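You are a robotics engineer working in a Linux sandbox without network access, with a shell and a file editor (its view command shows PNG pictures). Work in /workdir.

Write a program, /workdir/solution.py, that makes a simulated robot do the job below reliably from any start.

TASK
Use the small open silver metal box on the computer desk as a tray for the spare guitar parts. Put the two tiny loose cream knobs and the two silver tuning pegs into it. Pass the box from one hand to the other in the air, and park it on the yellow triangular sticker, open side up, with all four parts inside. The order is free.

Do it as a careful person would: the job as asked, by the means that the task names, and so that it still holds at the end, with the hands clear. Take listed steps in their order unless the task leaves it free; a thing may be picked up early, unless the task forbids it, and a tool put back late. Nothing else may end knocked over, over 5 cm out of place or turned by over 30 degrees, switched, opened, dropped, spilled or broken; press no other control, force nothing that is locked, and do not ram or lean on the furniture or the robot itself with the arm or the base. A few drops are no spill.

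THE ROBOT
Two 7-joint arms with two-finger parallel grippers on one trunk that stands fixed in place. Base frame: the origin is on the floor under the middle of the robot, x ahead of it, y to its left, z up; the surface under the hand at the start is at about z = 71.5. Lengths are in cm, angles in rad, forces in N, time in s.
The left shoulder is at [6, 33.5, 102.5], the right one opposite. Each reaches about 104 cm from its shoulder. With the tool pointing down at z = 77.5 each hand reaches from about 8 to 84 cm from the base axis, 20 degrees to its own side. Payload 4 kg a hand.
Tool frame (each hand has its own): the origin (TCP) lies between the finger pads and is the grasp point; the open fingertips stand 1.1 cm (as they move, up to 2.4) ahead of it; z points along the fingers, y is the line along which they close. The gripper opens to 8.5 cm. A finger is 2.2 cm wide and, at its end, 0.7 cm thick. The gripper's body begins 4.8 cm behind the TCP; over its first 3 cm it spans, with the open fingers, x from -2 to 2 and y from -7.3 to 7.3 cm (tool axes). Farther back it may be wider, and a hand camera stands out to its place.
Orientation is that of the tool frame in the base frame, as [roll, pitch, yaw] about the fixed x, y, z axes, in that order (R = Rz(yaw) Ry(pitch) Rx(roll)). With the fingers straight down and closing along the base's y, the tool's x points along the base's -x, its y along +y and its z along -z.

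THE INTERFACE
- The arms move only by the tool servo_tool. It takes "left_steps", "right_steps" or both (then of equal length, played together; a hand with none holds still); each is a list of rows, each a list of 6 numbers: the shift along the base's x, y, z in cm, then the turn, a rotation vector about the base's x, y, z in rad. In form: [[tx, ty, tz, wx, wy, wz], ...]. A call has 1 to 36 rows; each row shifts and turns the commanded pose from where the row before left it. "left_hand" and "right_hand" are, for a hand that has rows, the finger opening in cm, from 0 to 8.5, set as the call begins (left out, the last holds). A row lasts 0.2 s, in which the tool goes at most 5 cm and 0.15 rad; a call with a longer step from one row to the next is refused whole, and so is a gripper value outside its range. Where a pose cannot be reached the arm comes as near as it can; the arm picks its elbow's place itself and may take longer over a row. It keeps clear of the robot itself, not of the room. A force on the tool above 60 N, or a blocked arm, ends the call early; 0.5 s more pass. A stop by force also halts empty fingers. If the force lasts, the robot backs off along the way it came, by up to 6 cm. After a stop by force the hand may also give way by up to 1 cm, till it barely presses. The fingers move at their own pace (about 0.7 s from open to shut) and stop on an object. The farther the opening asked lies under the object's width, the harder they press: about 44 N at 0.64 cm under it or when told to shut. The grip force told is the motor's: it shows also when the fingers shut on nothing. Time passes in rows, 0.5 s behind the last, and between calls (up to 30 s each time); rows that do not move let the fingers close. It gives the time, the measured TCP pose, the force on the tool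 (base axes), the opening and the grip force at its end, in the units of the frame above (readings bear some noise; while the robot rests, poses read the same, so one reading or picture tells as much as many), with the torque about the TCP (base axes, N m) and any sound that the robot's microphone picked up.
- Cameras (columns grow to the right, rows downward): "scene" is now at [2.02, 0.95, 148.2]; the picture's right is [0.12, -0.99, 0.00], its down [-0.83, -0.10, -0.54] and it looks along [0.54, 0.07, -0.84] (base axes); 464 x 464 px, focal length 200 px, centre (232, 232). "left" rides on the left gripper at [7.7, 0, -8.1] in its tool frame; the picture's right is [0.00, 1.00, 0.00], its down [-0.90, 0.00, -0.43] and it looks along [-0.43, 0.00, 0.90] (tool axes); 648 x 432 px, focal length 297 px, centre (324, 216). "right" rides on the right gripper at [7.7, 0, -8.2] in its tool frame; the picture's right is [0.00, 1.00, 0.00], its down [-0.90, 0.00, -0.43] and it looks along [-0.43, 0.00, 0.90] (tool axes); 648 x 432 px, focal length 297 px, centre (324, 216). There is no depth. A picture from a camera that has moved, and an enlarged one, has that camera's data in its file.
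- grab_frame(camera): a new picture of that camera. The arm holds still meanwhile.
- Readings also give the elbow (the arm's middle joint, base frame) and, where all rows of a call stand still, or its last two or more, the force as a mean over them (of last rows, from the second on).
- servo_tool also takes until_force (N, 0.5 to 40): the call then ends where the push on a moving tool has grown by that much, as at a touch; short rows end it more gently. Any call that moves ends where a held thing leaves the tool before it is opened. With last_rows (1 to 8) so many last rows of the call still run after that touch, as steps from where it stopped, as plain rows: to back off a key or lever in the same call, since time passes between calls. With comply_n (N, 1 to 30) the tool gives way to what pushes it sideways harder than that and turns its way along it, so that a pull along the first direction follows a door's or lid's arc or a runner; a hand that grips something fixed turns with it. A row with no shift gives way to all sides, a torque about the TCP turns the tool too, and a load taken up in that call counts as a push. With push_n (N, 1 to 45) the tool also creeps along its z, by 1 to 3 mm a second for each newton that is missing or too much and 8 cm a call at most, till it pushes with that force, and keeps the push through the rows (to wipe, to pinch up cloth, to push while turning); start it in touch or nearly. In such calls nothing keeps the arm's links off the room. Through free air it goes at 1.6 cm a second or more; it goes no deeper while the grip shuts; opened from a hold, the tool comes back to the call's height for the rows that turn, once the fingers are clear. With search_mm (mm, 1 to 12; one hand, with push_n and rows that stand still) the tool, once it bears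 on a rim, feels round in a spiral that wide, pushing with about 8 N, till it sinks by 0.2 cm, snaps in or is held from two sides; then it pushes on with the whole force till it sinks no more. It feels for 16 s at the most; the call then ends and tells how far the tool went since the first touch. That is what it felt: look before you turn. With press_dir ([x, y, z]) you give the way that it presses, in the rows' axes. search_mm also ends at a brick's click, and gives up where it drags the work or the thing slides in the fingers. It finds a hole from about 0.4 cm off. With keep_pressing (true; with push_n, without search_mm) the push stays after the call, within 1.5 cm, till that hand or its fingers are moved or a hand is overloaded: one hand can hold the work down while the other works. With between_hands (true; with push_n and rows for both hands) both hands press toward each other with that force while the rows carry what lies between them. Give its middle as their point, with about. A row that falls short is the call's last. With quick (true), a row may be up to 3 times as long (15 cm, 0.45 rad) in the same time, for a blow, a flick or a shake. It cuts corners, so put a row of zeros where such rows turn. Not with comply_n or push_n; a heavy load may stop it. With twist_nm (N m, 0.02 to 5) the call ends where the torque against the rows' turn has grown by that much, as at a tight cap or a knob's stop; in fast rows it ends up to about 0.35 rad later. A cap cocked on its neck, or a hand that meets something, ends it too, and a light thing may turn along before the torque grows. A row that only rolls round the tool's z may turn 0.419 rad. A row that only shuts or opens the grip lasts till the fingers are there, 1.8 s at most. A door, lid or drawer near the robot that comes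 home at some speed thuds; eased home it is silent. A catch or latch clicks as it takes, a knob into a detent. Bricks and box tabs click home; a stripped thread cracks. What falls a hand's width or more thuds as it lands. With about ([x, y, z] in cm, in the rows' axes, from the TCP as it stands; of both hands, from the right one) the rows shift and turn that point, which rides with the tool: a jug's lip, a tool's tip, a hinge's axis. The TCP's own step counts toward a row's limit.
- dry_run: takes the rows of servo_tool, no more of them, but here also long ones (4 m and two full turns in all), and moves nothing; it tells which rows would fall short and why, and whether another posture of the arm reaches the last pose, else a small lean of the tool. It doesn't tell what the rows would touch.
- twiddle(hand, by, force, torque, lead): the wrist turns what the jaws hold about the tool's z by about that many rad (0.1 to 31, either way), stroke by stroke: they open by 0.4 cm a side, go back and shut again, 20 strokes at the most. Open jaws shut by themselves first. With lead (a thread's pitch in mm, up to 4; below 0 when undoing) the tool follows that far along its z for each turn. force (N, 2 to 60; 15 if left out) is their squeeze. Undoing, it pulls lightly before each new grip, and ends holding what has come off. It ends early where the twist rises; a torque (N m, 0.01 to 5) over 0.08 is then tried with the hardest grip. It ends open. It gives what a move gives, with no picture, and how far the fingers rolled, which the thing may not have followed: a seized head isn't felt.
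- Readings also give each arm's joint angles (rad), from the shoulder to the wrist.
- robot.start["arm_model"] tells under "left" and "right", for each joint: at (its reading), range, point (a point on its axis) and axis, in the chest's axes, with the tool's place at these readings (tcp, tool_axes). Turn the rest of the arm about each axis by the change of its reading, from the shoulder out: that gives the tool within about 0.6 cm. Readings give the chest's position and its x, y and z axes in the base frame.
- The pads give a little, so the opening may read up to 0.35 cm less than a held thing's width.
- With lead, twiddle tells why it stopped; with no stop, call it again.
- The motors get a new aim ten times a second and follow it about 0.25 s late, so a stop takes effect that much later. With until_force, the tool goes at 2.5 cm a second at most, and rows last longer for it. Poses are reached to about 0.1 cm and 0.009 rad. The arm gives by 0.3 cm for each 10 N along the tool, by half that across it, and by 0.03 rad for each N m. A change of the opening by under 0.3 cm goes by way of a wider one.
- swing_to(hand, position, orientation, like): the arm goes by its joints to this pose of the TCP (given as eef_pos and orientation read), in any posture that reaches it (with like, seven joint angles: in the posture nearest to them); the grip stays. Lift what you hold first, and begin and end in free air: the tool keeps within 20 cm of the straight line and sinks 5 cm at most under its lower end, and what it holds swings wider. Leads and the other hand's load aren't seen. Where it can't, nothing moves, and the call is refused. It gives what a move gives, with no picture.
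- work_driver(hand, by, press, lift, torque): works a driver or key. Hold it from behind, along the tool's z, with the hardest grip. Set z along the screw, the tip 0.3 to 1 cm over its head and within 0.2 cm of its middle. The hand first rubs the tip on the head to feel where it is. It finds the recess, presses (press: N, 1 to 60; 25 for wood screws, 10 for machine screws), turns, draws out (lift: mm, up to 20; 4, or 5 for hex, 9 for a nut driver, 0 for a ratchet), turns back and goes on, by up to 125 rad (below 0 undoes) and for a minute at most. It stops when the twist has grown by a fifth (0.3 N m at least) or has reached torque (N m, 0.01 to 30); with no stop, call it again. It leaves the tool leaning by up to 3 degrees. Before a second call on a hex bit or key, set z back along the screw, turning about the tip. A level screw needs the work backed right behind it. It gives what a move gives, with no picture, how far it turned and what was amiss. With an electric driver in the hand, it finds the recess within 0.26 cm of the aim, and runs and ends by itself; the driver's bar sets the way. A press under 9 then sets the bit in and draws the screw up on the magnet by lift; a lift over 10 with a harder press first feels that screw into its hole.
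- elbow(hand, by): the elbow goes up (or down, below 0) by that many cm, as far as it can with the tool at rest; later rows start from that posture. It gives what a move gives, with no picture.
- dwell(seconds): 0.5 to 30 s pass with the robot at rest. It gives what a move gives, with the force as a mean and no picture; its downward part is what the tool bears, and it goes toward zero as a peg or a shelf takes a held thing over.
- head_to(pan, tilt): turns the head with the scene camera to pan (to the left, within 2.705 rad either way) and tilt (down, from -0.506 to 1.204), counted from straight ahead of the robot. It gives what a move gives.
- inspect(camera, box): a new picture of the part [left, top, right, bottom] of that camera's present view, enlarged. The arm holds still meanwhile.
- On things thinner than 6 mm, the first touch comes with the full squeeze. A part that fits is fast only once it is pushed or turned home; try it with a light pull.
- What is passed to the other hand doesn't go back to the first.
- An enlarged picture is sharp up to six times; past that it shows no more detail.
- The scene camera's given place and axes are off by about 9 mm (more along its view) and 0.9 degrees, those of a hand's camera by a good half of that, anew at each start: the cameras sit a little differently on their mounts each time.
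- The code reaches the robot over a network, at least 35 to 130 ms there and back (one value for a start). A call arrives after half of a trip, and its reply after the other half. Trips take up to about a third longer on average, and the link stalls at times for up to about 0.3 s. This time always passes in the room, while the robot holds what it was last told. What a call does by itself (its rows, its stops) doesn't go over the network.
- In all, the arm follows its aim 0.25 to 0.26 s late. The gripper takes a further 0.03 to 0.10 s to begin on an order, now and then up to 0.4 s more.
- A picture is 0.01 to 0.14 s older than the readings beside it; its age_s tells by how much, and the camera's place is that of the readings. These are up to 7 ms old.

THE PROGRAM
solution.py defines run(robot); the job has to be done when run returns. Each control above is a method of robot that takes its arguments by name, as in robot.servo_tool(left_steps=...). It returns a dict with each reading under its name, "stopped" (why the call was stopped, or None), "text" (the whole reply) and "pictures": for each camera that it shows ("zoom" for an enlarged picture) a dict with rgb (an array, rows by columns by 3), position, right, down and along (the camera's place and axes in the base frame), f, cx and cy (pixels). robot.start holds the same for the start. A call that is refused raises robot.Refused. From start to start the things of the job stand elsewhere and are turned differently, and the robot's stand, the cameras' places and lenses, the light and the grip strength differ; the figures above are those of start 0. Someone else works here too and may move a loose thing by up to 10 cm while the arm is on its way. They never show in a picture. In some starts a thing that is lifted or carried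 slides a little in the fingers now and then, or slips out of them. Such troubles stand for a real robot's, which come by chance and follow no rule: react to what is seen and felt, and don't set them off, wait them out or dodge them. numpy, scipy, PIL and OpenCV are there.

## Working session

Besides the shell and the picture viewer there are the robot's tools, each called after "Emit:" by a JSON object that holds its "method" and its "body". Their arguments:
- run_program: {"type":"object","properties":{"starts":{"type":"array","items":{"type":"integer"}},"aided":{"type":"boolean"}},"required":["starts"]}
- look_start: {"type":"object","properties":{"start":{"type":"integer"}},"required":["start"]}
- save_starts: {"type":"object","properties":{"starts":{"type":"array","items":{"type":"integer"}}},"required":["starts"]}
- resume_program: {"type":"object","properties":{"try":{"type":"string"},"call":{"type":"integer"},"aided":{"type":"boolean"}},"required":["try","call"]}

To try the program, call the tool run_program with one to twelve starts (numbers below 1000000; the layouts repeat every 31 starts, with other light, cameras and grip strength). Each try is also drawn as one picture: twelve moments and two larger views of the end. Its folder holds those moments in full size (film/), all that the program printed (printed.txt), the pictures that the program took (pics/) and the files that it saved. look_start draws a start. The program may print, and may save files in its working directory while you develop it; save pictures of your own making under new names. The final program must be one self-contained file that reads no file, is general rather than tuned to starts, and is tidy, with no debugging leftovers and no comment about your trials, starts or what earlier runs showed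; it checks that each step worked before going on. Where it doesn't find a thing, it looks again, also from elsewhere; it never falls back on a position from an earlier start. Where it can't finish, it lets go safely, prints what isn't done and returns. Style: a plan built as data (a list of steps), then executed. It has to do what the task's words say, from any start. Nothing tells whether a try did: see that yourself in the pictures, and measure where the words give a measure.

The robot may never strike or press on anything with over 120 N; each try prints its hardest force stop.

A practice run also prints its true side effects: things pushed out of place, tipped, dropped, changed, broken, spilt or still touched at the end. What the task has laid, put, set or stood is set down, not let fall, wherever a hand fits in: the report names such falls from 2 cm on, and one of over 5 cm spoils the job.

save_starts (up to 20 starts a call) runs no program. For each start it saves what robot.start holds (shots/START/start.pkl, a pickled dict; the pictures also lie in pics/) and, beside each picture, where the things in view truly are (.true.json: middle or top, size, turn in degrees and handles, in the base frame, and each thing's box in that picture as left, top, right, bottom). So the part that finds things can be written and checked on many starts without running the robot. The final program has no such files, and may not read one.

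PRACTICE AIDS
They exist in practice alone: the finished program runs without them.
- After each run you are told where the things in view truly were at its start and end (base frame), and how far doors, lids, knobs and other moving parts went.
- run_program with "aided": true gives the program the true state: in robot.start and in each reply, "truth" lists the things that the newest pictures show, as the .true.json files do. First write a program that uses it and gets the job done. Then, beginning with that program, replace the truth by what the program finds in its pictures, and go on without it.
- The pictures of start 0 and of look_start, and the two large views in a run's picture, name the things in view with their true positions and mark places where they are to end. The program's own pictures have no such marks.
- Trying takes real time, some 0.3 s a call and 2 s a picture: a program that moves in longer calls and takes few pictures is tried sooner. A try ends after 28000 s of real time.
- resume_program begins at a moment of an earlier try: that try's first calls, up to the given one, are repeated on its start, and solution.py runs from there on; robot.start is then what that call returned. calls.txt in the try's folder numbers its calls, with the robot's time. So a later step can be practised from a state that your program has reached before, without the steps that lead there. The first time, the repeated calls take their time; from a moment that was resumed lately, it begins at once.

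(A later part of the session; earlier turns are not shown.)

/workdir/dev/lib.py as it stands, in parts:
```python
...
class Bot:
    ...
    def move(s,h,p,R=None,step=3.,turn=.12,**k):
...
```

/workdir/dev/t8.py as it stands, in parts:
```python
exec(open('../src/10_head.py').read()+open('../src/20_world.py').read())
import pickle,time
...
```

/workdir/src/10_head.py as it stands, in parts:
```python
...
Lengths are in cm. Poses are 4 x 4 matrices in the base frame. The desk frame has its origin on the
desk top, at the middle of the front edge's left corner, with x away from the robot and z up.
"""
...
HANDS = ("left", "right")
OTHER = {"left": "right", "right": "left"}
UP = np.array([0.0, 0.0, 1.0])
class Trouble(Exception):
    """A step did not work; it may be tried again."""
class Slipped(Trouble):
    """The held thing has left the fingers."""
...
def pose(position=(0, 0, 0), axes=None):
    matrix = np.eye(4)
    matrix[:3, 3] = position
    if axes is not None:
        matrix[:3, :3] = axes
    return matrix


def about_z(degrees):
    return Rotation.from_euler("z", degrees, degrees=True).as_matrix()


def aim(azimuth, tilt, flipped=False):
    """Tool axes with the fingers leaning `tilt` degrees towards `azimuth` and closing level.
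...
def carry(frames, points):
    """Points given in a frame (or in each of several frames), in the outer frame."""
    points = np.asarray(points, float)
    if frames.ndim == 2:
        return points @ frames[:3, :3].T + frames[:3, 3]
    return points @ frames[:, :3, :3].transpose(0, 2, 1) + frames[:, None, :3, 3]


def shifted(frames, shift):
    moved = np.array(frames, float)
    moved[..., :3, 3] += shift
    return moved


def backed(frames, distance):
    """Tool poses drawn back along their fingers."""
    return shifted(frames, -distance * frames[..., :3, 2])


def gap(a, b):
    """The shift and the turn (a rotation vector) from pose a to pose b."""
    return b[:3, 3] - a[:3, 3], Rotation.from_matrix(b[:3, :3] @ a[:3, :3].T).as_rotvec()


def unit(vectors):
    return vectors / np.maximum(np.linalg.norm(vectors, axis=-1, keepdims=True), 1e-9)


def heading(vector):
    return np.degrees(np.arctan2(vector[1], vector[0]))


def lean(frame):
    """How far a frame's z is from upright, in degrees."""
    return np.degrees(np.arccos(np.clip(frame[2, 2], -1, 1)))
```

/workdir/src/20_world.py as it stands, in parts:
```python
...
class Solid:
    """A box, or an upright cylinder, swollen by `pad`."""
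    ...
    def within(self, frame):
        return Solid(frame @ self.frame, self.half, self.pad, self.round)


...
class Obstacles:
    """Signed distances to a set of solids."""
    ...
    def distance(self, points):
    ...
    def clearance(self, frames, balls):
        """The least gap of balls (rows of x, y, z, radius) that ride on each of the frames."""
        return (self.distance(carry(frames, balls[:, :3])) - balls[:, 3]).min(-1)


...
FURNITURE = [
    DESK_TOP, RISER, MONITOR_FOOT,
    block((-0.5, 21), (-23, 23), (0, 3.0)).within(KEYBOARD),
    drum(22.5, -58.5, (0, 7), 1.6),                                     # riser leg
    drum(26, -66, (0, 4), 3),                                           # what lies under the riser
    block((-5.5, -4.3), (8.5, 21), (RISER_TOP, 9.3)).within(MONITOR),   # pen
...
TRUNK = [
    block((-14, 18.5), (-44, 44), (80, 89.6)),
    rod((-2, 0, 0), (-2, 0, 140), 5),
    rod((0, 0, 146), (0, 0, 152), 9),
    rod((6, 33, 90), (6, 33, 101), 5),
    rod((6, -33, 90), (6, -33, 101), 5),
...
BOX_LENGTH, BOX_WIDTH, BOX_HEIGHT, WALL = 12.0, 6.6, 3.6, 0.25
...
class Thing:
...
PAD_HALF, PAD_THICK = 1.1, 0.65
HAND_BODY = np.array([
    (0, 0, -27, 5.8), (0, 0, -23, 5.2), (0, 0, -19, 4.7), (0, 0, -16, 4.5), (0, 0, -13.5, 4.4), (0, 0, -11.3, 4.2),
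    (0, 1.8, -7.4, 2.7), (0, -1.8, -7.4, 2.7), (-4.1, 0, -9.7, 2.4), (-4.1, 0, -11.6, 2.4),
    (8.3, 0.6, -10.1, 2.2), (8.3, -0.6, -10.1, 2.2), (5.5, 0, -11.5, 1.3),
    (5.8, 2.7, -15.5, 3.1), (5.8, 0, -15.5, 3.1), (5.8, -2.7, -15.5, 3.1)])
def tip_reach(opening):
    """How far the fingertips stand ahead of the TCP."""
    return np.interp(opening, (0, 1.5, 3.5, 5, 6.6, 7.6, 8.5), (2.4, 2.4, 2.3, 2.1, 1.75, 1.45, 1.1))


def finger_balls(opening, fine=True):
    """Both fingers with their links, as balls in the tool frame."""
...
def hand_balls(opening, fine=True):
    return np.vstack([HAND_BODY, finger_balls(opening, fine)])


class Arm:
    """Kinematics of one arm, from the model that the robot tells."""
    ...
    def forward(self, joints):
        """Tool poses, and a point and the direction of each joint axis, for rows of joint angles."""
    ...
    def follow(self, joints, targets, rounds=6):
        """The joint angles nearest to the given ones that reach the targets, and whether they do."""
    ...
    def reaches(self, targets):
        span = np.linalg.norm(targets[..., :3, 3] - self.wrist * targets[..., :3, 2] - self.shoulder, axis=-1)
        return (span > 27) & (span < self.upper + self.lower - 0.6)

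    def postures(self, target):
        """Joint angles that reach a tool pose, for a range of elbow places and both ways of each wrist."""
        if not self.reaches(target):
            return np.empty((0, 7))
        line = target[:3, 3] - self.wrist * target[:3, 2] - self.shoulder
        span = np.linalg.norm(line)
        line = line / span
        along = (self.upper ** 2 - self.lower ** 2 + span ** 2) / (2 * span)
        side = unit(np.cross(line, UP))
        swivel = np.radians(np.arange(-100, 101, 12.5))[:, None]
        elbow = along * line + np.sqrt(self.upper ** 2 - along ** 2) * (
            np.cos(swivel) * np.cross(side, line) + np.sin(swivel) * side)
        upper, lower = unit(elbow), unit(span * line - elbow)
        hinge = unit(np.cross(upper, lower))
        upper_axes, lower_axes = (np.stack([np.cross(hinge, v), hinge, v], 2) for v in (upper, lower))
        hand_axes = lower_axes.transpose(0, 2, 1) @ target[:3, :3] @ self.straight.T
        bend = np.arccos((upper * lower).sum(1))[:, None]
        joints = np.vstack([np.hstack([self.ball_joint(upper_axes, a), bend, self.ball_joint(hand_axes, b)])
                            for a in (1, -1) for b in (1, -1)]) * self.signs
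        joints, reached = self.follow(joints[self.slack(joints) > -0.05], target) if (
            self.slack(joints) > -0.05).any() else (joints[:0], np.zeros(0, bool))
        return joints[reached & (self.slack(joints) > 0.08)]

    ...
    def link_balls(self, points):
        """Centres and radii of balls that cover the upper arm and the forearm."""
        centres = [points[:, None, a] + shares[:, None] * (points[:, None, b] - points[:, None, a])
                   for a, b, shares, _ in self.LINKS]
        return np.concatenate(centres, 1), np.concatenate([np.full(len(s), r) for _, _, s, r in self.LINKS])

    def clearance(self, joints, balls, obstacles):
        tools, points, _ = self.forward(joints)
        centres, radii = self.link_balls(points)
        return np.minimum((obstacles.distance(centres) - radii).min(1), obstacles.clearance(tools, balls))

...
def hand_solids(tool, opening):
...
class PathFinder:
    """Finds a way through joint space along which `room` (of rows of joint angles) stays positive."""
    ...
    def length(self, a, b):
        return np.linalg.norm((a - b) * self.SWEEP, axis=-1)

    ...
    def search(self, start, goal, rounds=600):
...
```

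```bash
cd /workdir/src && python3 - <<'E'
s=open('20_world.py').read()
old=s[s.index("        joints, reached = self.follow(joints[self.slack"):s.index("        return joints[reached & (self.slack")]
new='''        joints = joints[self.slack(joints) > -0.05]
        if not len(joints):
            return joints
        joints, reached = self.follow(joints, target)
'''
open('20_world.py','w').write(s.replace(old,new))
h=open('10_head.py').read()
open('10_head.py','w').write(h.replace("desk top, at the middle of the front edge's left corner, with x away from the robot and z up.","front left corner of the desk top, with x away from the robot and z up."))
E
cat > 40_grasps.py <<'E'
# ---------------------------------------------------------------- ways to hold things

@dataclass
class Grip:
    """Where the pads meet a thing, in its frame. Without an axis they close across its z from any side."""
    point: tuple
    axis: tuple
    width: float
    opening: float
    depth: float        # how far the pads' lowest corner goes below the point
    cost: float = 0.0
    offsets: tuple = (0.0,)


GRIPS = {
    "knob": [Grip((0, 0, 1.2), None, 1.1, opening, 0.65, cost, (0, -0.3, 0.3, -0.55, 0.55))
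             for opening, cost in ((3.0, 0), (2.2, 0.5))],
    "peg": [Grip((-1.1, 0, 0.75), (0, 1, 0), 1.7, 3.6, 0.5),
            Grip((0, 0, 0.75), (1, 0, 0), 4.3, 6.0, 0.5, 1.0),
            Grip((-1.05, 0, 2.2), None, 0.6, 2.6, 0.8, 1.5)],
    "box": [Grip((x, 0, 2.4), (0, 1, 0), BOX_WIDTH, 8.5, 1.3, 0.1 * abs(x)) for x in (-4.2, -3, 0, 3, 4.2)]
    + [Grip((s * (BOX_LENGTH - WALL) / 2, 0, 2.5), (1, 0, 0), WALL, 2.6, 1.1, 2.0) for s in (-1, 1)]
    + [Grip((x, s * (BOX_WIDTH - WALL) / 2, 2.5), (0, 1, 0), WALL, 2.6, 1.1, 2.5)
       for x in (-3, 0, 3) for s in (-1, 1)],
}
TILTS = (0, 10, 20, 28, 35, 42, 48, 54)


@dataclass
class Grasp:
    tool: np.ndarray
    grip: Grip
    cost: float


def tool_for(point, azimuth, tilt, flipped, width, depth, offset=0.0):
    """The tool pose that puts the middle of the pads' level chord on a point, `depth` over their lowest corner."""
    axes = aim(azimuth, tilt, flipped)
    t = np.radians(max(tilt, 0.01))
    ahead = about_z(azimuth)[:, 0]
    front = min(depth / np.tan(t), (2 * PAD_HALF - depth * np.sin(t)) / np.cos(t))
    corner = point - depth * UP + (offset - (front - depth * np.tan(t)) / 2) * ahead
    tip = corner + PAD_HALF * (np.cos(t) * ahead + np.sin(t) * UP)
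    return pose(tip - tip_reach(width) * axes[:, 2], axes)


def grasps_of(thing):
    """For each grip that suits the way the thing lies, its grasps from all sides."""
    axes = thing.frame[:3, :3]
    ground = carry(thing.frame, thing.balls()[:, :3])[:, 2].min()
    for grip in GRIPS[thing.kind]:
        if grip.axis is None and abs(axes[2, 2]) > 0.9:
            azimuths = np.arange(0, 360, 10)
        else:
            closing = unit(np.cross(UP, axes[:, 2])) if grip.axis is None else axes @ grip.axis
            if abs(closing[2]) > 0.35:
                continue
            azimuths = heading(closing) + np.array([-90, 90])
        point = carry(thing.frame, grip.point)
        depth = min(grip.depth, point[2] - ground - 0.25)
        yield grip, [Grasp(tool_for(point, azimuth, tilt, flipped, grip.width, depth, offset), grip,
                           grip.cost + (tilt / 40) ** 2 + 0.3 * flipped + 4 * offset ** 2 + abs(offset))
                     for azimuth, tilt, flipped, offset
                     in itertools.product(azimuths, TILTS, (False, True), grip.offsets)]


def shortfall(clearance, wanted):
    """A cost that grows from 0 to 1 as a clearance shrinks from what is wanted to nothing."""
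    return np.maximum(1 - clearance / wanted, 0) ** 2


E
cat > 50_body.py <<'E'
# ---------------------------------------------------------------- moving

@dataclass
class Load:
    """A held thing: its frame in the tool frame, and the opening that the fingers shut to."""
    thing: Thing
    frame: np.ndarray
    grip: Grip
    width: float

    def balls(self):
        balls = self.thing.balls()
        return np.column_stack([carry(self.frame, balls[:, :3]), balls[:, 3]])


@dataclass
class Routes:
    """The postures from which an arm can follow a chain of straight moves, and where each one ends."""
    first: np.ndarray
    last: np.ndarray
    cost: np.ndarray

    def __len__(self):
        return len(self.cost)

    def costs_from(self, joints):
        return self.cost + np.linalg.norm((self.first - np.asarray(joints)[..., None, :]) * JOINT_COST, axis=-1)

    def best(self, joints, then=None):
        """The best first posture when coming from `joints`, with an eye on the routes that follow."""
        costs = self.costs_from(joints)
        if then is not None:
            costs = costs + 2 * then.costs_from(self.last).min(1)
        return self.first[np.argmin(costs)]


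JOINT_COST = np.array([1, 1.2, 0.8, 1, 0.7, 0.8, 0.6])
REST = {"left": pose((24, 47, 112), aim(0, 0)), "right": pose((24, -47, 114), aim(0, 0))}


class Body:
    """The robot, what it holds, what it knows to stand around it, and its collision-free moves."""

    def __init__(self, robot):
        self.robot, self.state = robot, robot.start
        self.arms = {hand: Arm(robot.start, hand) for hand in HANDS}
        self.loads = dict.fromkeys(HANDS)
        self.desk = None
        self.things = []
        self.random = np.random.default_rng(0)

    def call(self, control, **arguments):
        try:
            reply = getattr(self.robot, control)(**arguments)
        except self.robot.Refused as refusal:
            raise Trouble(f"{control} was refused: {refusal}") from None
        if "left_eef_pos" in reply:
            self.state = reply
        return reply

    def tool(self, hand):
        axes = Rotation.from_euler("xyz", self.state[f"{hand}_orientation"]).as_matrix()
        return pose(self.state[f"{hand}_eef_pos"], axes)

    def joints(self, hand):
        return np.array(self.state[f"{hand}_joint angles"])

    def opening(self, hand):
        return float(np.clip(self.state[f"{hand}_width"], 0, 8.5))

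    # What is in the way.

    def furniture(self):
        return [solid.within(self.desk) for solid in FURNITURE]

    def loose(self, but=()):
        held = [load.thing for load in self.loads.values() if load]
        return [s for thing in self.things if thing not in but and thing not in held for s in thing.solids()]

    def other_arm(self, hand):
        other = OTHER[hand]
        solids = self.arms[other].solids(self.joints(other), self.opening(other))
        load = self.loads[other]
        return solids + (Thing(load.thing.kind, self.tool(other) @ load.frame).solids() if load else [])

    def obstacles(self, hand):
        return Obstacles(self.furniture() + TRUNK + self.loose() + self.other_arm(hand))

    def balls(self, hand):
        balls, load = hand_balls(self.opening(hand), fine=False), self.loads[hand]
        return np.vstack([balls, load.balls()]) if load else balls

    def routes(self, hand, poses, beside=()):
        """The postures from which straight moves through these poses keep the arm's links clear."""
        arm = self.arms[hand]
        first = arm.postures(poses[0]) if arm.reaches(np.array(poses)).all() else np.empty((0, 7))
        if not len(first):
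            return Routes(first, first, np.empty(0))
        obstacles = Obstacles(self.furniture() + TRUNK + list(beside))
        joints, good = first, np.ones(len(first), bool)
        slack, room = np.full((2, len(first)), np.inf)
        for target in poses:
            joints, reached = arm.follow(joints, target)
            tools, points, _ = arm.forward(joints)
            centres, radii = arm.link_balls(points)
            room = np.minimum(room, (obstacles.distance(centres) - radii).min(1))
            slack = np.minimum(slack, arm.slack(joints))
            good &= reached
        good &= (room > 0.7) & (slack > 0.08) & (obstacles.clearance(np.array(poses), HAND_BODY).min() > 0.2)
        cost = 3 * shortfall(room, 5) + 3 * shortfall(slack, 0.45) + (np.maximum(140 - points[:, 3, 2], 0) / 25) ** 2
        return Routes(first[good], joints[good], cost[good])

    # Moves.

    def check_loads(self, reply):
        for hand, load in self.loads.items():
            if load and self.opening(hand) < load.width - max(0.35 * load.width, 0.12):
                self.loads[hand] = None
                raise Slipped(f"the {load.thing.kind} slipped out of the {hand} hand")

    def line(self, hand, target, step=1.5, touch=None):
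        """A straight move. With `touch` (N) it ends at a contact and tells whether there was one."""
        shift, turn = gap(self.tool(hand), target)
        rows = int(min(max(np.linalg.norm(shift) / step, np.linalg.norm(turn) / 0.06) + 1, 36))
        guard = {"until_force": touch} if touch else {}
        reply = self.call("servo_tool", **{f"{hand}_steps": [(np.r_[shift, turn] / rows).tolist()] * rows}, **guard)
        self.check_loads(reply)
        if reply["stopped"] and touch:
            return True
        shift, turn = gap(self.tool(hand), target)
        if np.linalg.norm(shift) > 0.8 or np.linalg.norm(turn) > 0.08:
            raise Trouble(f"the {hand} hand fell short of its aim ({reply['stopped']})")
        return False

    def fingers(self, hand, opening):
        self.call("servo_tool", **{f"{hand}_steps": [[0.0] * 6] * 2, f"{hand}_hand": float(np.clip(opening, 0, 8.5))})

    def swing(self, hand, joints):
        (tool,), _, _ = self.arms[hand].forward(joints)
        reply = self.call("swing_to", hand=hand, position=tool[:3, 3].tolist(), like=joints.tolist(),
                          orientation=Rotation.from_matrix(tool[:3, :3]).as_euler("xyz").tolist())
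        self.check_loads(reply)
        if np.linalg.norm(gap(self.tool(hand), tool)[0]) > 1.5:
            raise Trouble(f"the {hand} arm did not arrive ({reply['stopped']})")

    def travel(self, hand, goal, margin=2.5):
        """Takes the arm to a posture round everything that is known."""
        arm, start = self.arms[hand], self.joints(hand)
        if np.abs(goal - start).max() < 0.01:
            return
        balls, obstacles = self.balls(hand), self.obstacles(hand)
        ends = np.array([start, goal])
        at_ends = arm.clearance(ends, balls, obstacles)

        def room(joints):
            near_ends = (0.8 * at_ends - 0.15 + 0.08 * finder.length(joints[:, None], ends)).min(1)
            return arm.clearance(joints, balls, obstacles) - np.minimum(margin, near_ends)

        finder = PathFinder(arm, room, self.random)
        path = finder.search(start, goal)
        if path is None:
            raise Trouble(f"no free way for the {hand} arm")
        for a, b in zip(path, path[1:]):
            for joints in self.legs(arm, a, b):
                self.swing(hand, joints)

    def legs(self, arm, a, b):
        """Cuts a stretch of joint space into swings that neither bulge nor sag much."""
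        track = arm.forward(np.linspace(a, b, 13))[0][:, :3, 3]
        bulge = np.linalg.norm(track - np.linspace(track[0], track[-1], 13), axis=1).max()
        if bulge < 10 and track[:, 2].min() > min(track[0, 2], track[-1, 2]) - 2 and np.abs(b - a).max() < 2:
            return [b]
        return self.legs(arm, a, (a + b) / 2) + self.legs(arm, (a + b) / 2, b)

    def rest(self, hand):
        if np.linalg.norm(gap(self.tool(hand), REST[hand])[0]) > 2:
            self.travel(hand, self.routes(hand, [REST[hand]]).best(self.joints(hand)))


E
cat > 60_planner.py <<'E'
# ---------------------------------------------------------------- choosing poses

STANDOFF = 8.0      # how far before a thing the hand stops for a last look
HOVER = 5.0         # how high over its place a thing is brought before it is lowered
PASS_HEIGHT = 8.0
RELEASE = 0.7       # how much the fingers open inside the box


@dataclass
class Pick:
    hand: str
    grasp: Grasp
    lift: list          # shifts from the grasp, one after the other
    posture: np.ndarray


@dataclass
class Meeting:
    """A pass of the box: the giver's posture, and the taker's grasp in the box's frame."""
    posture: np.ndarray
    grasp: Grasp


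def along(a, b, count):
    return np.array([shifted(a, share * (b[:3, 3] - a[:3, 3])) for share in np.linspace(0, 1, count)])


class Planner:
    """Picks, from many candidates, the poses that leave the most room and that the arms can reach."""

    def __init__(self, body):
        self.body = body

    def clear_grasps(self, thing):
        """The grasps that the hand can get to without touching anything, best first."""
        body = self.body
        furniture = Obstacles(body.furniture() + TRUNK)
        neighbours = body.loose(but=[thing])
        graze = 0.25 if thing.kind == "knob" else -0.1
        found = []
        for grip, grasps in grasps_of(thing):
            tools, costs = np.array([g.tool for g in grasps]), np.array([g.cost for g in grasps])
            kept = np.flatnonzero(np.any([arm.reaches(tools) for arm in body.arms.values()], 0))
            wide, shut = finger_balls(grip.opening), finger_balls(grip.width)
            upper = np.vstack([HAND_BODY, wide[wide[:, 3] > 0]])
            checks = [(furniture, upper, (0, 3, 5.5, STANDOFF), 0.5, 2.0, 3), (furniture, wide, (0,), 0.1, 0.2, 1),
                      (furniture, wide, (3, 5.5, STANDOFF), 0.5, 1.5, 1),
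                      (Obstacles(thing.solids()), wide, (0, 1.5), 0.2, 0.5, 1)]
            if neighbours:
                checks += [(Obstacles(neighbours), np.vstack([HAND_BODY, wide]), (0, 1, 2.5, 5), -graze, 0.8, 2),
                           (Obstacles(neighbours), shut, (0,), -graze, 0.6, 2)]
            for obstacles, balls, backs, least, wanted, weight in checks:
                room = np.min([obstacles.clearance(backed(tools[kept], back), balls) for back in backs], 0)
                costs[kept] += weight * shortfall(room, wanted)
                kept = kept[room > least]
            found += [Grasp(tools[i], grip, costs[i]) for i in kept]
        return sorted(found, key=lambda grasp: grasp.cost)

    def lift(self, thing, grasp):
        """Shifts that take the thing off its place: straight up where there is room, else up and back."""
        obstacles = Obstacles(self.body.furniture() + TRUNK + self.body.loose(but=[thing]))
        load = Load(thing, np.linalg.inv(grasp.tool) @ thing.frame, grasp.grip, grasp.grip.width)
        balls = np.vstack([hand_balls(grasp.grip.width), load.balls()])
        back = -grasp.tool[:3, 2]
        level = unit(back * (1, 1, 0))
        first = 1.0 * UP
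        options = [4.5 * UP, 3.5 * UP + 2 * level, 2.5 * UP + 3.5 * level, 6 * back, 1.5 * UP + 6 * level, 9 * back]
        rooms = np.array([obstacles.clearance(along(shifted(grasp.tool, first), shifted(grasp.tool, end), 5), balls)
                          for end in options])
        merit = np.minimum(rooms[:, -1], 2) + np.minimum(rooms.min(1), 0.7) - 0.05 * np.arange(len(options))
        best = int(np.argmax(merit))
        if rooms[best, -1] < 1.0 or rooms[best].min() < -0.25:
            return None
        return [first, options[best]] if best else [options[best]]

    def picks(self, thing, hands, sequel, tries=150):
        """The best pick for which `sequel(hand, load)` finds routes that go on from it."""
        body, found = self.body, []
        for grasp in self.clear_grasps(thing)[:2000]:
            poses = [backed(grasp.tool, STANDOFF), grasp.tool]
            usable = [hand for hand in hands if body.arms[hand].reaches(np.array(poses)).all()]
            lift = self.lift(thing, grasp) if usable else None
            for hand in usable if lift else ():
                tries -= 1
                routes = body.routes(hand, poses + [shifted(grasp.tool, lift[-1])])
                load = Load(thing, np.linalg.inv(grasp.tool) @ thing.frame, grasp.grip, grasp.grip.width)
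                then, cost = sequel(hand, load) if len(routes) else ((), 0)
                if len(then):
                    cost += grasp.cost + (routes.cost + 0.4 * then.costs_from(routes.last).min(1)).min()
                    found.append((cost, Pick(hand, grasp, lift, routes.best(body.joints(hand), then))))
            if len(found) >= 10 or tries <= 0:
                break
        if not found:
            raise Trouble(f"no way to take the {thing.kind}")
        return min(found, key=lambda option: option[0])[1]

    def park(self, hand, load, spot):
        """The routes, cost and tool pose for setting the box down on a spot, pointing at the right shoulder."""
        body = self.body
        bearing = heading(spot - body.arms["right"].shoulder)
        turns = np.arange(-90, 270, 10)
        boxes = np.array([pose(spot, about_z(bearing + turn)) for turn in turns])
        tools = boxes @ np.linalg.inv(load.frame)
        around = Obstacles(body.furniture()[1:] + body.loose(but=[load.thing]))
        box_room = around.clearance(boxes, load.thing.balls())
        hand_room = np.min([around.clearance(t, hand_balls(load.grip.opening))
                            for t in (tools, backed(tools, 3), shifted(tools, HOVER * UP))], 0)
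        costs = 6 * np.sin(np.radians(turns)) ** 2 + 8 * shortfall(box_room, 4) + 3 * shortfall(hand_room, 2)
        for i in np.argsort(costs):
            if box_room[i] > 0.5 and hand_room[i] > 0.4:
                routes = body.routes(hand, [shifted(tools[i], HOVER * UP), tools[i], backed(tools[i], 6)])
                if len(routes) and routes.cost.min() < 3:
                    return routes, costs[i], tools[i]
        return (), np.inf, None

    def meeting(self, giver, load, spot):
        """The giver's routes, the cost and the taker's grasp for a pass in the air over the free desk."""
        body, taker = self.body, OTHER[giver]
        box, giving = Thing("box", np.eye(4)), np.linalg.inv(load.frame)
        hand = Obstacles([s for back in (0, 3, 6) for s in hand_solids(backed(giving, back), load.grip.opening)])
        takes = []
        for grip, grasps in grasps_of(box):
            tools = np.array([g.tool for g in grasps])
            room = np.min([hand.clearance(backed(tools, back), hand_balls(grip.opening)) for back in (0, 3)], 0)
            own = Obstacles(box.solids()).clearance(tools, finger_balls(grip.opening))
            takes += [Grasp(g.tool, grip, g.cost + 5 * shortfall(r, 3.5))
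                      for g, r, o in zip(grasps, room, own) if r > 1.2 and o > 0.3]
        sites = [(x, y, turn) for x in (7, 10) for y in (-10, -16, -22) for turn in range(0, 360, 15)]
        boxes = body.desk @ np.array([pose((x, y, PASS_HEIGHT), about_z(turn)) for x, y, turn in sites])
        around = Obstacles(body.furniture() + TRUNK + body.loose(but=[load.thing]))

        def room_for(tools, opening):
            balls = hand_balls(opening, fine=False)
            return np.min([around.clearance(backed(tools, back), balls) for back in (0, STANDOFF)], 0)

        def strain(arm, tools):
            line = tools[:, :3, 3] - arm.wrist * tools[:, :3, 2] - arm.shoulder
            return (np.where(arm.reaches(tools), 0, np.inf) + ((np.linalg.norm(line, axis=1) - 52) / 18) ** 2
                    - 1.5 * (unit(line) * tools[:, :3, 2]).sum(1))

        room = np.minimum(room_for(boxes @ giving, load.grip.opening), around.clearance(boxes, box.balls()))
        site_costs = np.where(room > 2.5, strain(body.arms[giver], boxes @ giving), np.inf)
        for take in sorted(takes, key=lambda grasp: grasp.cost)[:8]:
            taken = Load(load.thing, np.linalg.inv(take.tool), take.grip, take.grip.width)
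            parking, park_cost, _ = self.park(taker, taken, spot)
            if not len(parking):
                continue
            tools = boxes @ take.tool
            costs = np.where(room_for(tools, take.grip.opening) > 2.5,
                             site_costs + strain(body.arms[taker], tools), np.inf)
            for i in np.argsort(costs)[:min(4, np.isfinite(costs).sum())]:
                gives = body.routes(giver, [boxes[i] @ giving, backed(boxes[i] @ giving, STANDOFF)],
                                    hand_solids(tools[i], take.grip.opening))
                if not len(gives):
                    continue
                arm = body.arms[giver].solids(gives.first[np.argmin(gives.cost)], load.grip.width)
                takings = body.routes(taker, [backed(tools[i], STANDOFF), tools[i]], arm)
                if len(takings):
                    cost = take.cost + park_cost + (takings.cost + 0.4 * parking.costs_from(takings.last).min(1)).min()
                    return gives, cost, take
        return (), np.inf, None

    def drop(self, hand, load, box):
        """The routes, cost and tool pose for setting a part down inside the box, packed towards its ends."""
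        body = self.body
        held, upright = load.balls(), load.frame[2, 2]
        natural = np.degrees(np.arccos(np.clip(-upright, -1, 1)))
        tilts = {round(tilt) for tilt in (natural, 0, 15, 28, 40) if tilt < 60}
        fingers = finger_balls(load.width + RELEASE)
        outward = np.sign(box.frame[:3, 0] @ (box.place - body.arms["right"].shoulder))
        end = outward if load.thing.kind == "knob" else -outward
        floor = box.place[2] + WALL + 0.1
        tools, costs = [], []
        for azimuth, tilt, flipped in itertools.product(range(0, 360, 15), tilts, (False, True)):
            axes = aim(heading(box.frame[:3, 0]) + azimuth, tilt, flipped)
            points = held[:, :3] @ axes.T
            middle = (points.min(0) + points.max(0)) / 2
            lowest = min(points[:, 2].min(), (fingers[:, :3] @ axes.T)[:, 2].min() - 0.1)
            origin = np.array([-middle[0], -middle[1], -lowest])
            tipped = lean(pose(axes=axes) @ load.frame)
            if not body.arms[hand].reaches(pose(box.place + origin + HOVER * UP, axes)) or tipped > 60:
                continue
            for x, y, fall in itertools.product(np.arange(-4.5, 4.6, 0.75), (-1.3, -0.6, 0, 0.6, 1.3), (0, 0.6, 1.1)):
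                place = carry(box.frame, (x, y, 0))
                tools.append(pose(np.array([place[0], place[1], floor + fall]) + origin, axes))
                costs.append(1.5 * fall + (tipped / 20) ** 2 + 0.35 * (4.5 - end * x) - 0.2 * abs(y))
        if not tools:
            return (), np.inf, None
        tools, costs = np.array(tools), np.array(costs)
        inside = [thing for thing in body.things if thing not in (box, load.thing)
                  and np.linalg.norm(thing.place - box.place) < 12]
        parts = [s for thing in inside for s in thing.solids()]
        walls = Obstacles(box.solids()[:4] + parts)
        shadows = Obstacles([Solid(s.frame, (*s.half[:2], 9), s.pad, s.round) if lean(s.frame) < 10 else s
                             for s in box.solids()[:4] + parts])
        kept = np.flatnonzero(body.arms[hand].reaches(tools))
        for obstacles, balls, least, wanted in ((shadows, held, 0.15, 0.6), (walls, fingers[::3], 0.2, 0.3),
                                                (walls, np.vstack([HAND_BODY, fingers]), 0.2, 0.7)):
            room = obstacles.clearance(tools[kept], balls)
            costs[kept] += 3 * shortfall(room, wanted)
            kept = kept[room > least]
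        failed, balls = set(), np.vstack([HAND_BODY, fingers])
        furniture = Obstacles(body.furniture()[1:])
        for i in kept[np.argsort(costs[kept])]:
            way, tool = tuple(np.round(tools[i][:3, 1:3].ravel(), 2)), tools[i]
            track = along(tool, shifted(tool, HOVER * UP), 6)
            if way in failed or min(walls.clearance(track, balls).min(), furniture.clearance(track, balls).min()) < 0.2:
                continue
            routes = body.routes(hand, [track[-1], tool])
            if len(routes) and routes.cost.min() < 4:
                return routes, costs[i], tool
            failed.add(way)
        return (), np.inf, None


E
cd /workdir/dev && cat > t9.py <<'E'
import sys
exec(''.join(open(f'../src/{f}.py').read() for f in['10_head','20_world','40_grasps','50_body','60_planner']))
import pickle,time,json,types
np.set_printoptions(precision=1,suppress=True,linewidth=170)
def truth(s):
    T={}
    for c in['scene','left','right']:
        for t in json.load(open(f'../shots/{s}/pics/000_{c}.true.json'))['things']: T[(t['name'],tuple(t['centre']))]=t
    return list(T.values())
def desc(T):
    z=T[:3,2]; return f"az{heading(z):4.0f} t{np.degrees(np.arccos(-z[2])):2.0f}{'F' if T[2,0]>.01 else ' '}"
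for s in map(int,sys.argv[1:]):
    st=pickle.load(open(f'../shots/{s}/start.pkl','rb')); T=truth(s); g=lambda n:[t for t in T if t['name']==n]
    b=Body(types.SimpleNamespace(start=st)); P=Planner(b); m=g('wireless microphone')[0]['centre']; b.desk=pose((m[0]-8.2,m[1]+40.4,71.5))
    t=g('open pedal shell')[0]; box=Thing('box',pose((*t['centre'][:2],71.5),about_z(t['yaw']+90)))
    pegs=[Thing('peg',pose((*t['centre'][:2],71.5),about_z(t['yaw']))) for t in g('spare tuning peg')]
    knobs=[Thing('knob',b.desk@pose(p)) for p in[(30.3,-74.4,9.9),(29.8,-76.1,9.9)]]
    b.things=[box]+pegs+knobs; t=g('triangle sticker')[0]; spot=np.array([*t['centre'][:2],71.5])-1.5*about_z(t['yaw'])[:,1]
    out=f'{s:2d}'; t0=time.time()
    try:
        pk=P.picks(box,['right'],lambda h,l:P.meeting(h,l,spot)[:2]); load=Load(box,np.linalg.inv(pk.grasp.tool)@box.frame,pk.grasp.grip,pk.grasp.grip.width)
        gv,c,take=P.meeting('right',load,spot); r,c2,tool=P.park('left',Load(box,np.linalg.inv(take.tool),take.grip,take.grip.width),spot)
        box.frame=tool@np.linalg.inv(take.tool)
        out+=f" box w{pk.grasp.grip.width} {desc(pk.grasp.tool)} c{pk.grasp.cost:.1f} take w{take.grip.width} {desc(tool)} c{c:.1f} park{heading(box.frame[:3,0]):.0f} {time.time()-t0:.0f}s"
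        for p in knobs+pegs:
            t0=time.time(); pk=P.picks(p,HANDS,lambda h,l:P.drop(h,l,box)[:2]); load=Load(p,np.linalg.inv(pk.grasp.tool)@p.frame,pk.grasp.grip,pk.grasp.grip.width)
            r,c,tool=P.drop(pk.hand,load,box); p.frame=tool@load.frame; loc=np.linalg.inv(box.frame)@p.frame
            out+=f"\n     {p.kind} {pk.hand[0]} w{pk.grasp.grip.width} {desc(pk.grasp.tool)} c{pk.grasp.cost:.1f} > {desc(tool)} {loc[:3,3]} lean{lean(loc):.0f} c{c:.1f} {time.time()-t0:.0f}s"
    except Trouble as e: out+=f' FAIL {e}'
    print(out,flush=True)
E
timeout 560 python3 t9.py 0 4 14
```

```text
 0 box w6.6 az-128 t10  c0.5 take w6.6 az  59 t28  c1.8 park59 9s
     knob r w1.1 az -70 t48  c4.7 > az  59 t40  [3.7 0.  0.4] lean8 c0.7 11s
     knob r w1.1 az -40 t35  c1.4 > az  59 t35  [1.5 0.  0.3] lean0 c1.1 8s
     peg l w1.7 az 180 t 0  c0.0 > az   0 t 0  [-3.  -0.   0.3] lean0 c0.7 14s FAIL no way to take the peg
 4 box w0.25 az   1 t28  c2.5 take w6.6 az  48 t28  c2.1 park-132 12s
     knob r w1.1 az -50 t48F c6.7 > az  48 t48F [-3.  -0.   0.9] lean0 c1.7 4s
     knob r w1.1 az -40 t35  c1.4 > az  48 t40  [ 0.  -0.   0.4] lean5 c2.3 4s
     peg l w1.7 az 180 t 0  c0.0 > az-180 t 0  [ 3.  -0.   0.3] lean0 c0.9 17s FAIL no way to take the peg
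14 box w6.6 az -92 t28  c1.3 take w6.6 az-126 t20  c3.4 park-126 7s
     knob r w1.1 az -70 t48  c4.7 > az  54 t40  [-3.7  0.   0.4] lean8 c0.7 12s
     knob r w1.1 az -40 t35  c1.4 > az  54 t35  [-1.5  0.   0.3] lean0 c1.1 8s
     peg l w1.7 az-180 t 0  c0.0 > az-180 t 0  [3.  0.  0.3] lean0 c0.7 19s
     peg l w0.6 az -30 t54  c3.5 > az 174 t15  [-1.7 -0.9  2.4] lean39 c9.5 84s
```

```bash
cd /workdir/src && python3 - <<'E'
s=open('60_planner.py').read()
a=s.index("    def picks("); b=s.index("    def park(")
s=s[:a]+'''    def pick(self, thing, hands, sequel):
        """The best pick for which `sequel(hand, load)` finds routes that go on from it."""
        body, best, lowest, extras = self.body, None, np.inf, {}
        for grasp in self.clear_grasps(thing):
            if grasp.cost + 1.0 > lowest:
                break
            load = Load(thing, np.linalg.inv(grasp.tool) @ thing.frame, grasp.grip, grasp.grip.width)
            poses = [backed(grasp.tool, STANDOFF), grasp.tool]
            attitude = grasp.tool[2, :3] if grasp.grip.axis is None else load.frame[:3].ravel()
            for hand in hands:
                alike = (hand, grasp.grip.width, *np.round(attitude, 1))
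                if grasp.cost + extras.get(alike, 0) + 0.5 > lowest or extras.get(alike) == np.inf:
                    continue
                lift = body.arms[hand].reaches(np.array(poses)).all() and self.lift(thing, grasp)
                routes = body.routes(hand, poses + [shifted(grasp.tool, lift[-1])]) if lift else ()
                if not len(routes):
                    continue
                then, cost = sequel(hand, load)[:2]
                extras[alike] = cost + (then.cost.min() if len(then) else 0)
                if len(then):
                    cost += grasp.cost + (routes.cost + 0.4 * then.costs_from(routes.last).min(1)).min()
                    if cost < lowest:
                        best, lowest = Pick(hand, grasp, lift, routes.best(body.joints(hand), then)), cost
        if best is None:
            raise Trouble(f"no way to take the {thing.kind}")
        return best

'''+s[b:]
a=s.index("    def drop(")
s=s[:a]+'''    def drop(self, hand, load, box):
        """The routes, cost and tool pose for setting a part down inside the box, packed towards its ends."""
        body, arm = self.body, self.body.arms[hand]
        held, fingers = load.balls(), finger_balls(load.width + RELEASE)
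        natural = np.degrees(np.arccos(np.clip(-load.frame[2, 2], -1, 1)))
        outward = np.sign(box.frame[:3, 0] @ (box.place - body.arms["right"].shoulder))
        end = outward if load.thing.kind == "knob" else -outward
        spots = np.array([(x, y, WALL + 0.1) for x in np.arange(-4.5, 4.6, 0.3) for y in (-1.2, -0.5, 0, 0.5, 1.2)])
        tools, costs = [], []
        for azimuth, tilt, flipped in itertools.product(range(0, 360, 15), {round(natural), 0, 15, 28, 40}, (0, 1)):
            axes = aim(heading(box.frame[:3, 0]) + azimuth, tilt, flipped)
            points = held[:, :3] @ axes.T
            origin = -(points.min(0) + points.max(0)) / 2
            origin[2] = -min(points[:, 2].min(), (fingers[:, :3] @ axes.T)[:, 2].min() - 0.1)
            tipped = np.degrees(np.arccos(np.clip(axes[2] @ load.up, -1, 1)))
            if tipped < 30 and tilt < 60 and arm.reaches(pose(box.place + origin + HOVER * UP, axes)):
                tools.append(shifted(np.tile(pose(origin, axes), (len(spots), 1, 1)), carry(box.frame, spots)))
                costs.append((tipped / 15) ** 2 + 0.5 * (4.5 - end * spots[:, 0]))
        if not tools:
            return (), np.inf, None
        tools, costs = np.concatenate(tools), np.concatenate(costs)
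        near = [s for thing in body.things if thing not in (box, load.thing) and inside(box, thing)
                for s in thing.solids()] + box.solids()[:4]
        shadows = Obstacles([Solid(s.frame, (*s.half[:2], 9), s.pad, s.round) if lean(s.frame) < 10 else s
                             for s in near])
        room = shadows.clearance(tools, held)
        fits = room > 0.15
        falls = np.array([0, 0.6, 1.1])
        tools = np.concatenate([shifted(tools[fits], fall * UP) for fall in falls])
        costs = ((costs + 2 * shortfall(room, 0.5))[fits] + 1.5 * falls[:, None]).ravel()
        balls = np.vstack([HAND_BODY, fingers])
        walls, furniture = Obstacles(near), Obstacles(body.furniture()[1:] + body.loose(but=[load.thing]))
        order, best, failed = np.argsort(costs), ((), np.inf, None), set()
        for chunk in np.array_split(order, len(order) // 400 + 1):
            if not len(chunk) or costs[chunk[0]] > best[1]:
                break
            chunk = chunk[walls.clearance(tools[chunk], fingers[::4]) > 0.2]
            room = walls.clearance(tools[chunk], balls)
            chunk, room = chunk[room > 0.2], room[room > 0.2]
            for cost, i in sorted(zip(costs[chunk] + 3 * shortfall(room, 0.7), chunk)):
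                way, track = tools[i][:3, :3].tobytes(), along(tools[i], shifted(tools[i], HOVER * UP), 6)
                if cost < best[1] and way not in failed and furniture.clearance(track, balls).min() > 0.2:
                    routes = body.routes(hand, [track[-1], tools[i]])
                    if len(routes) and routes.cost.min() < 4:
                        best = routes, cost, tools[i]
                    else:
                        failed.add(way)
        return best


'''
s=s.replace('''class Planner:''','''def inside(box, thing):
    x, y, z = carry(np.linalg.inv(box.frame), carry(thing.frame, (0, 0, 0.6)))
    return abs(x) < BOX_LENGTH / 2 and abs(y) < BOX_WIDTH / 2 and 0 < z < BOX_HEIGHT


class Planner:''')
s=s.replace("load = Load(thing, np.linalg.inv(grasp.tool) @ thing.frame, grasp.grip, grasp.grip.width)","load = Load.taken(thing, grasp.tool, grasp.grip)")
s=s.replace("Load(load.thing, np.linalg.inv(take.tool), take.grip, take.grip.width)","Load(load.thing, np.linalg.inv(take.tool), take.tool[2, :3], take.grip, take.grip.width)")
s=s.replace("natural = np.degrees(np.arccos(np.clip(-load.frame[2, 2], -1, 1)))","natural = np.degrees(np.arccos(np.clip(-load.up[2], -1, 1)))")
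open('60_planner.py','w').write(s)
s=open('50_body.py').read()
s=s.replace('''    """A held thing: its frame in the tool frame, and the opening that the fingers shut to."""
    thing: Thing
    frame: np.ndarray
    grip: Grip
    width: float
''','''    """A held thing: its frame and what was up as it lay, both in tool axes, and its width in the fingers."""
    thing: Thing
    frame: np.ndarray
    up: np.ndarray
    grip: Grip
    width: float

    @classmethod
    def taken(cls, thing, tool, grip):
        return cls(thing, np.linalg.inv(tool) @ thing.frame, tool[2, :3], grip, grip.width)
''')
open('50_body.py','w').write(s)
s=open('40_grasps.py').read()
s=s.replace("Grip((-1.1, 0, 0.75), (0, 1, 0), 1.7, 3.6, 0.5),","Grip((-1.1, 0, 0.75), (0, 1, 0), 1.7, 3.6, 0.5, 0.5),").replace("4.3, 6.0, 0.5, 1.0)","4.3, 6.0, 0.5, 1.5)").replace("0.6, 2.6, 0.8, 1.5)","0.6, 2.6, 0.8)")
open('40_grasps.py','w').write(s)
s=open('../dev/t9.py').read()
s=s.replace("P.picks","P.pick").replace("Load(box,np.linalg.inv(pk.grasp.tool)@box.frame,pk.grasp.grip,pk.grasp.grip.width)","Load.taken(box,pk.grasp.tool,pk.grasp.grip)").replace("Load(p,np.linalg.inv(pk.grasp.tool)@p.frame,pk.grasp.grip,pk.grasp.grip.width)","Load.taken(p,pk.grasp.tool,pk.grasp.grip)").replace("Load(box,np.linalg.inv(take.tool),take.grip,take.grip.width)","Load(box,np.linalg.inv(take.tool),None,take.grip,take.grip.width)")
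open('../dev/t9.py','w').write(s)
E
cd ../dev; export OMP_NUM_THREADS=1 OPENBLAS_NUM_THREADS=1; (timeout 560 python3 t9.py 0 4 > /tmp/a.txt 2>&1 &  timeout 560 python3 t9.py 14 16 > /tmp/b.txt 2>&1; wait); cat /tmp/a.txt /tmp/b.txt
```

```text
 0 box w6.6 az-128 t10  c0.5 take w6.6 az  59 t28  c1.8 park59 24s
     knob r w1.1 az -70 t48  c4.7 > az  59 t40  [3.8 0.  0.4] lean8 c0.8 4s
     knob r w1.1 az -40 t35  c1.4 > az  59 t35  [1.8 0.  0.3] lean0 c1.4 4s
     peg l w0.6 az 180 t 0  c0.0 > az   0 t 0  [-4.2 -0.   0.3] lean0 c0.5 2s
     peg l w0.6 az  30 t42  c2.1 > az  59 t40  [-0.6  0.5  0.4] lean2 c2.3 4s
 4 box w0.25 az   1 t28  c2.5 take w6.6 az  48 t28  c2.1 park-132 11s FAIL no way to take the knob
14 box w6.6 az -92 t28  c1.3 take w6.6 az-126 t20  c3.4 park-126 13s
     knob r w1.1 az -70 t48  c4.7 > az  54 t40  [-3.8  0.   0.4] lean8 c0.8 4s
     knob r w1.1 az -40 t35  c1.4 > az  54 t35  [-1.8  0.   0.3] lean0 c1.4 4s
     peg l w0.6 az   0 t 0  c0.0 > az-180 t 0  [4.2 0.  0.3] lean0 c0.4 2s
     peg l w0.6 az  10 t28  c1.1 > az  54 t28  [0.9 0.5 0.3] lean0 c2.4 8s
16 box w0.25 az   5 t35  c2.8 take w6.6 az-124 t20  c2.7 park56 7s
     knob r w1.1 az -60 t42  c5.8 > az  56 t40  [4.2 0.  0.4] lean2 c0.8 4s
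     knob r w1.1 az -40 t35  c1.4 > az  56 t35  [2.1 0.  0.3] lean0 c1.4 3s
     peg l w0.6 az 180 t 0  c0.0 > az   0 t 0  [-4.2 -0.   0.3] lean0 c0.5 2s
     peg l w0.6 az  20 t48  c1.5 > az -34 t48  [-0.3 -0.   0.9] lean0 c3.0 5s
```

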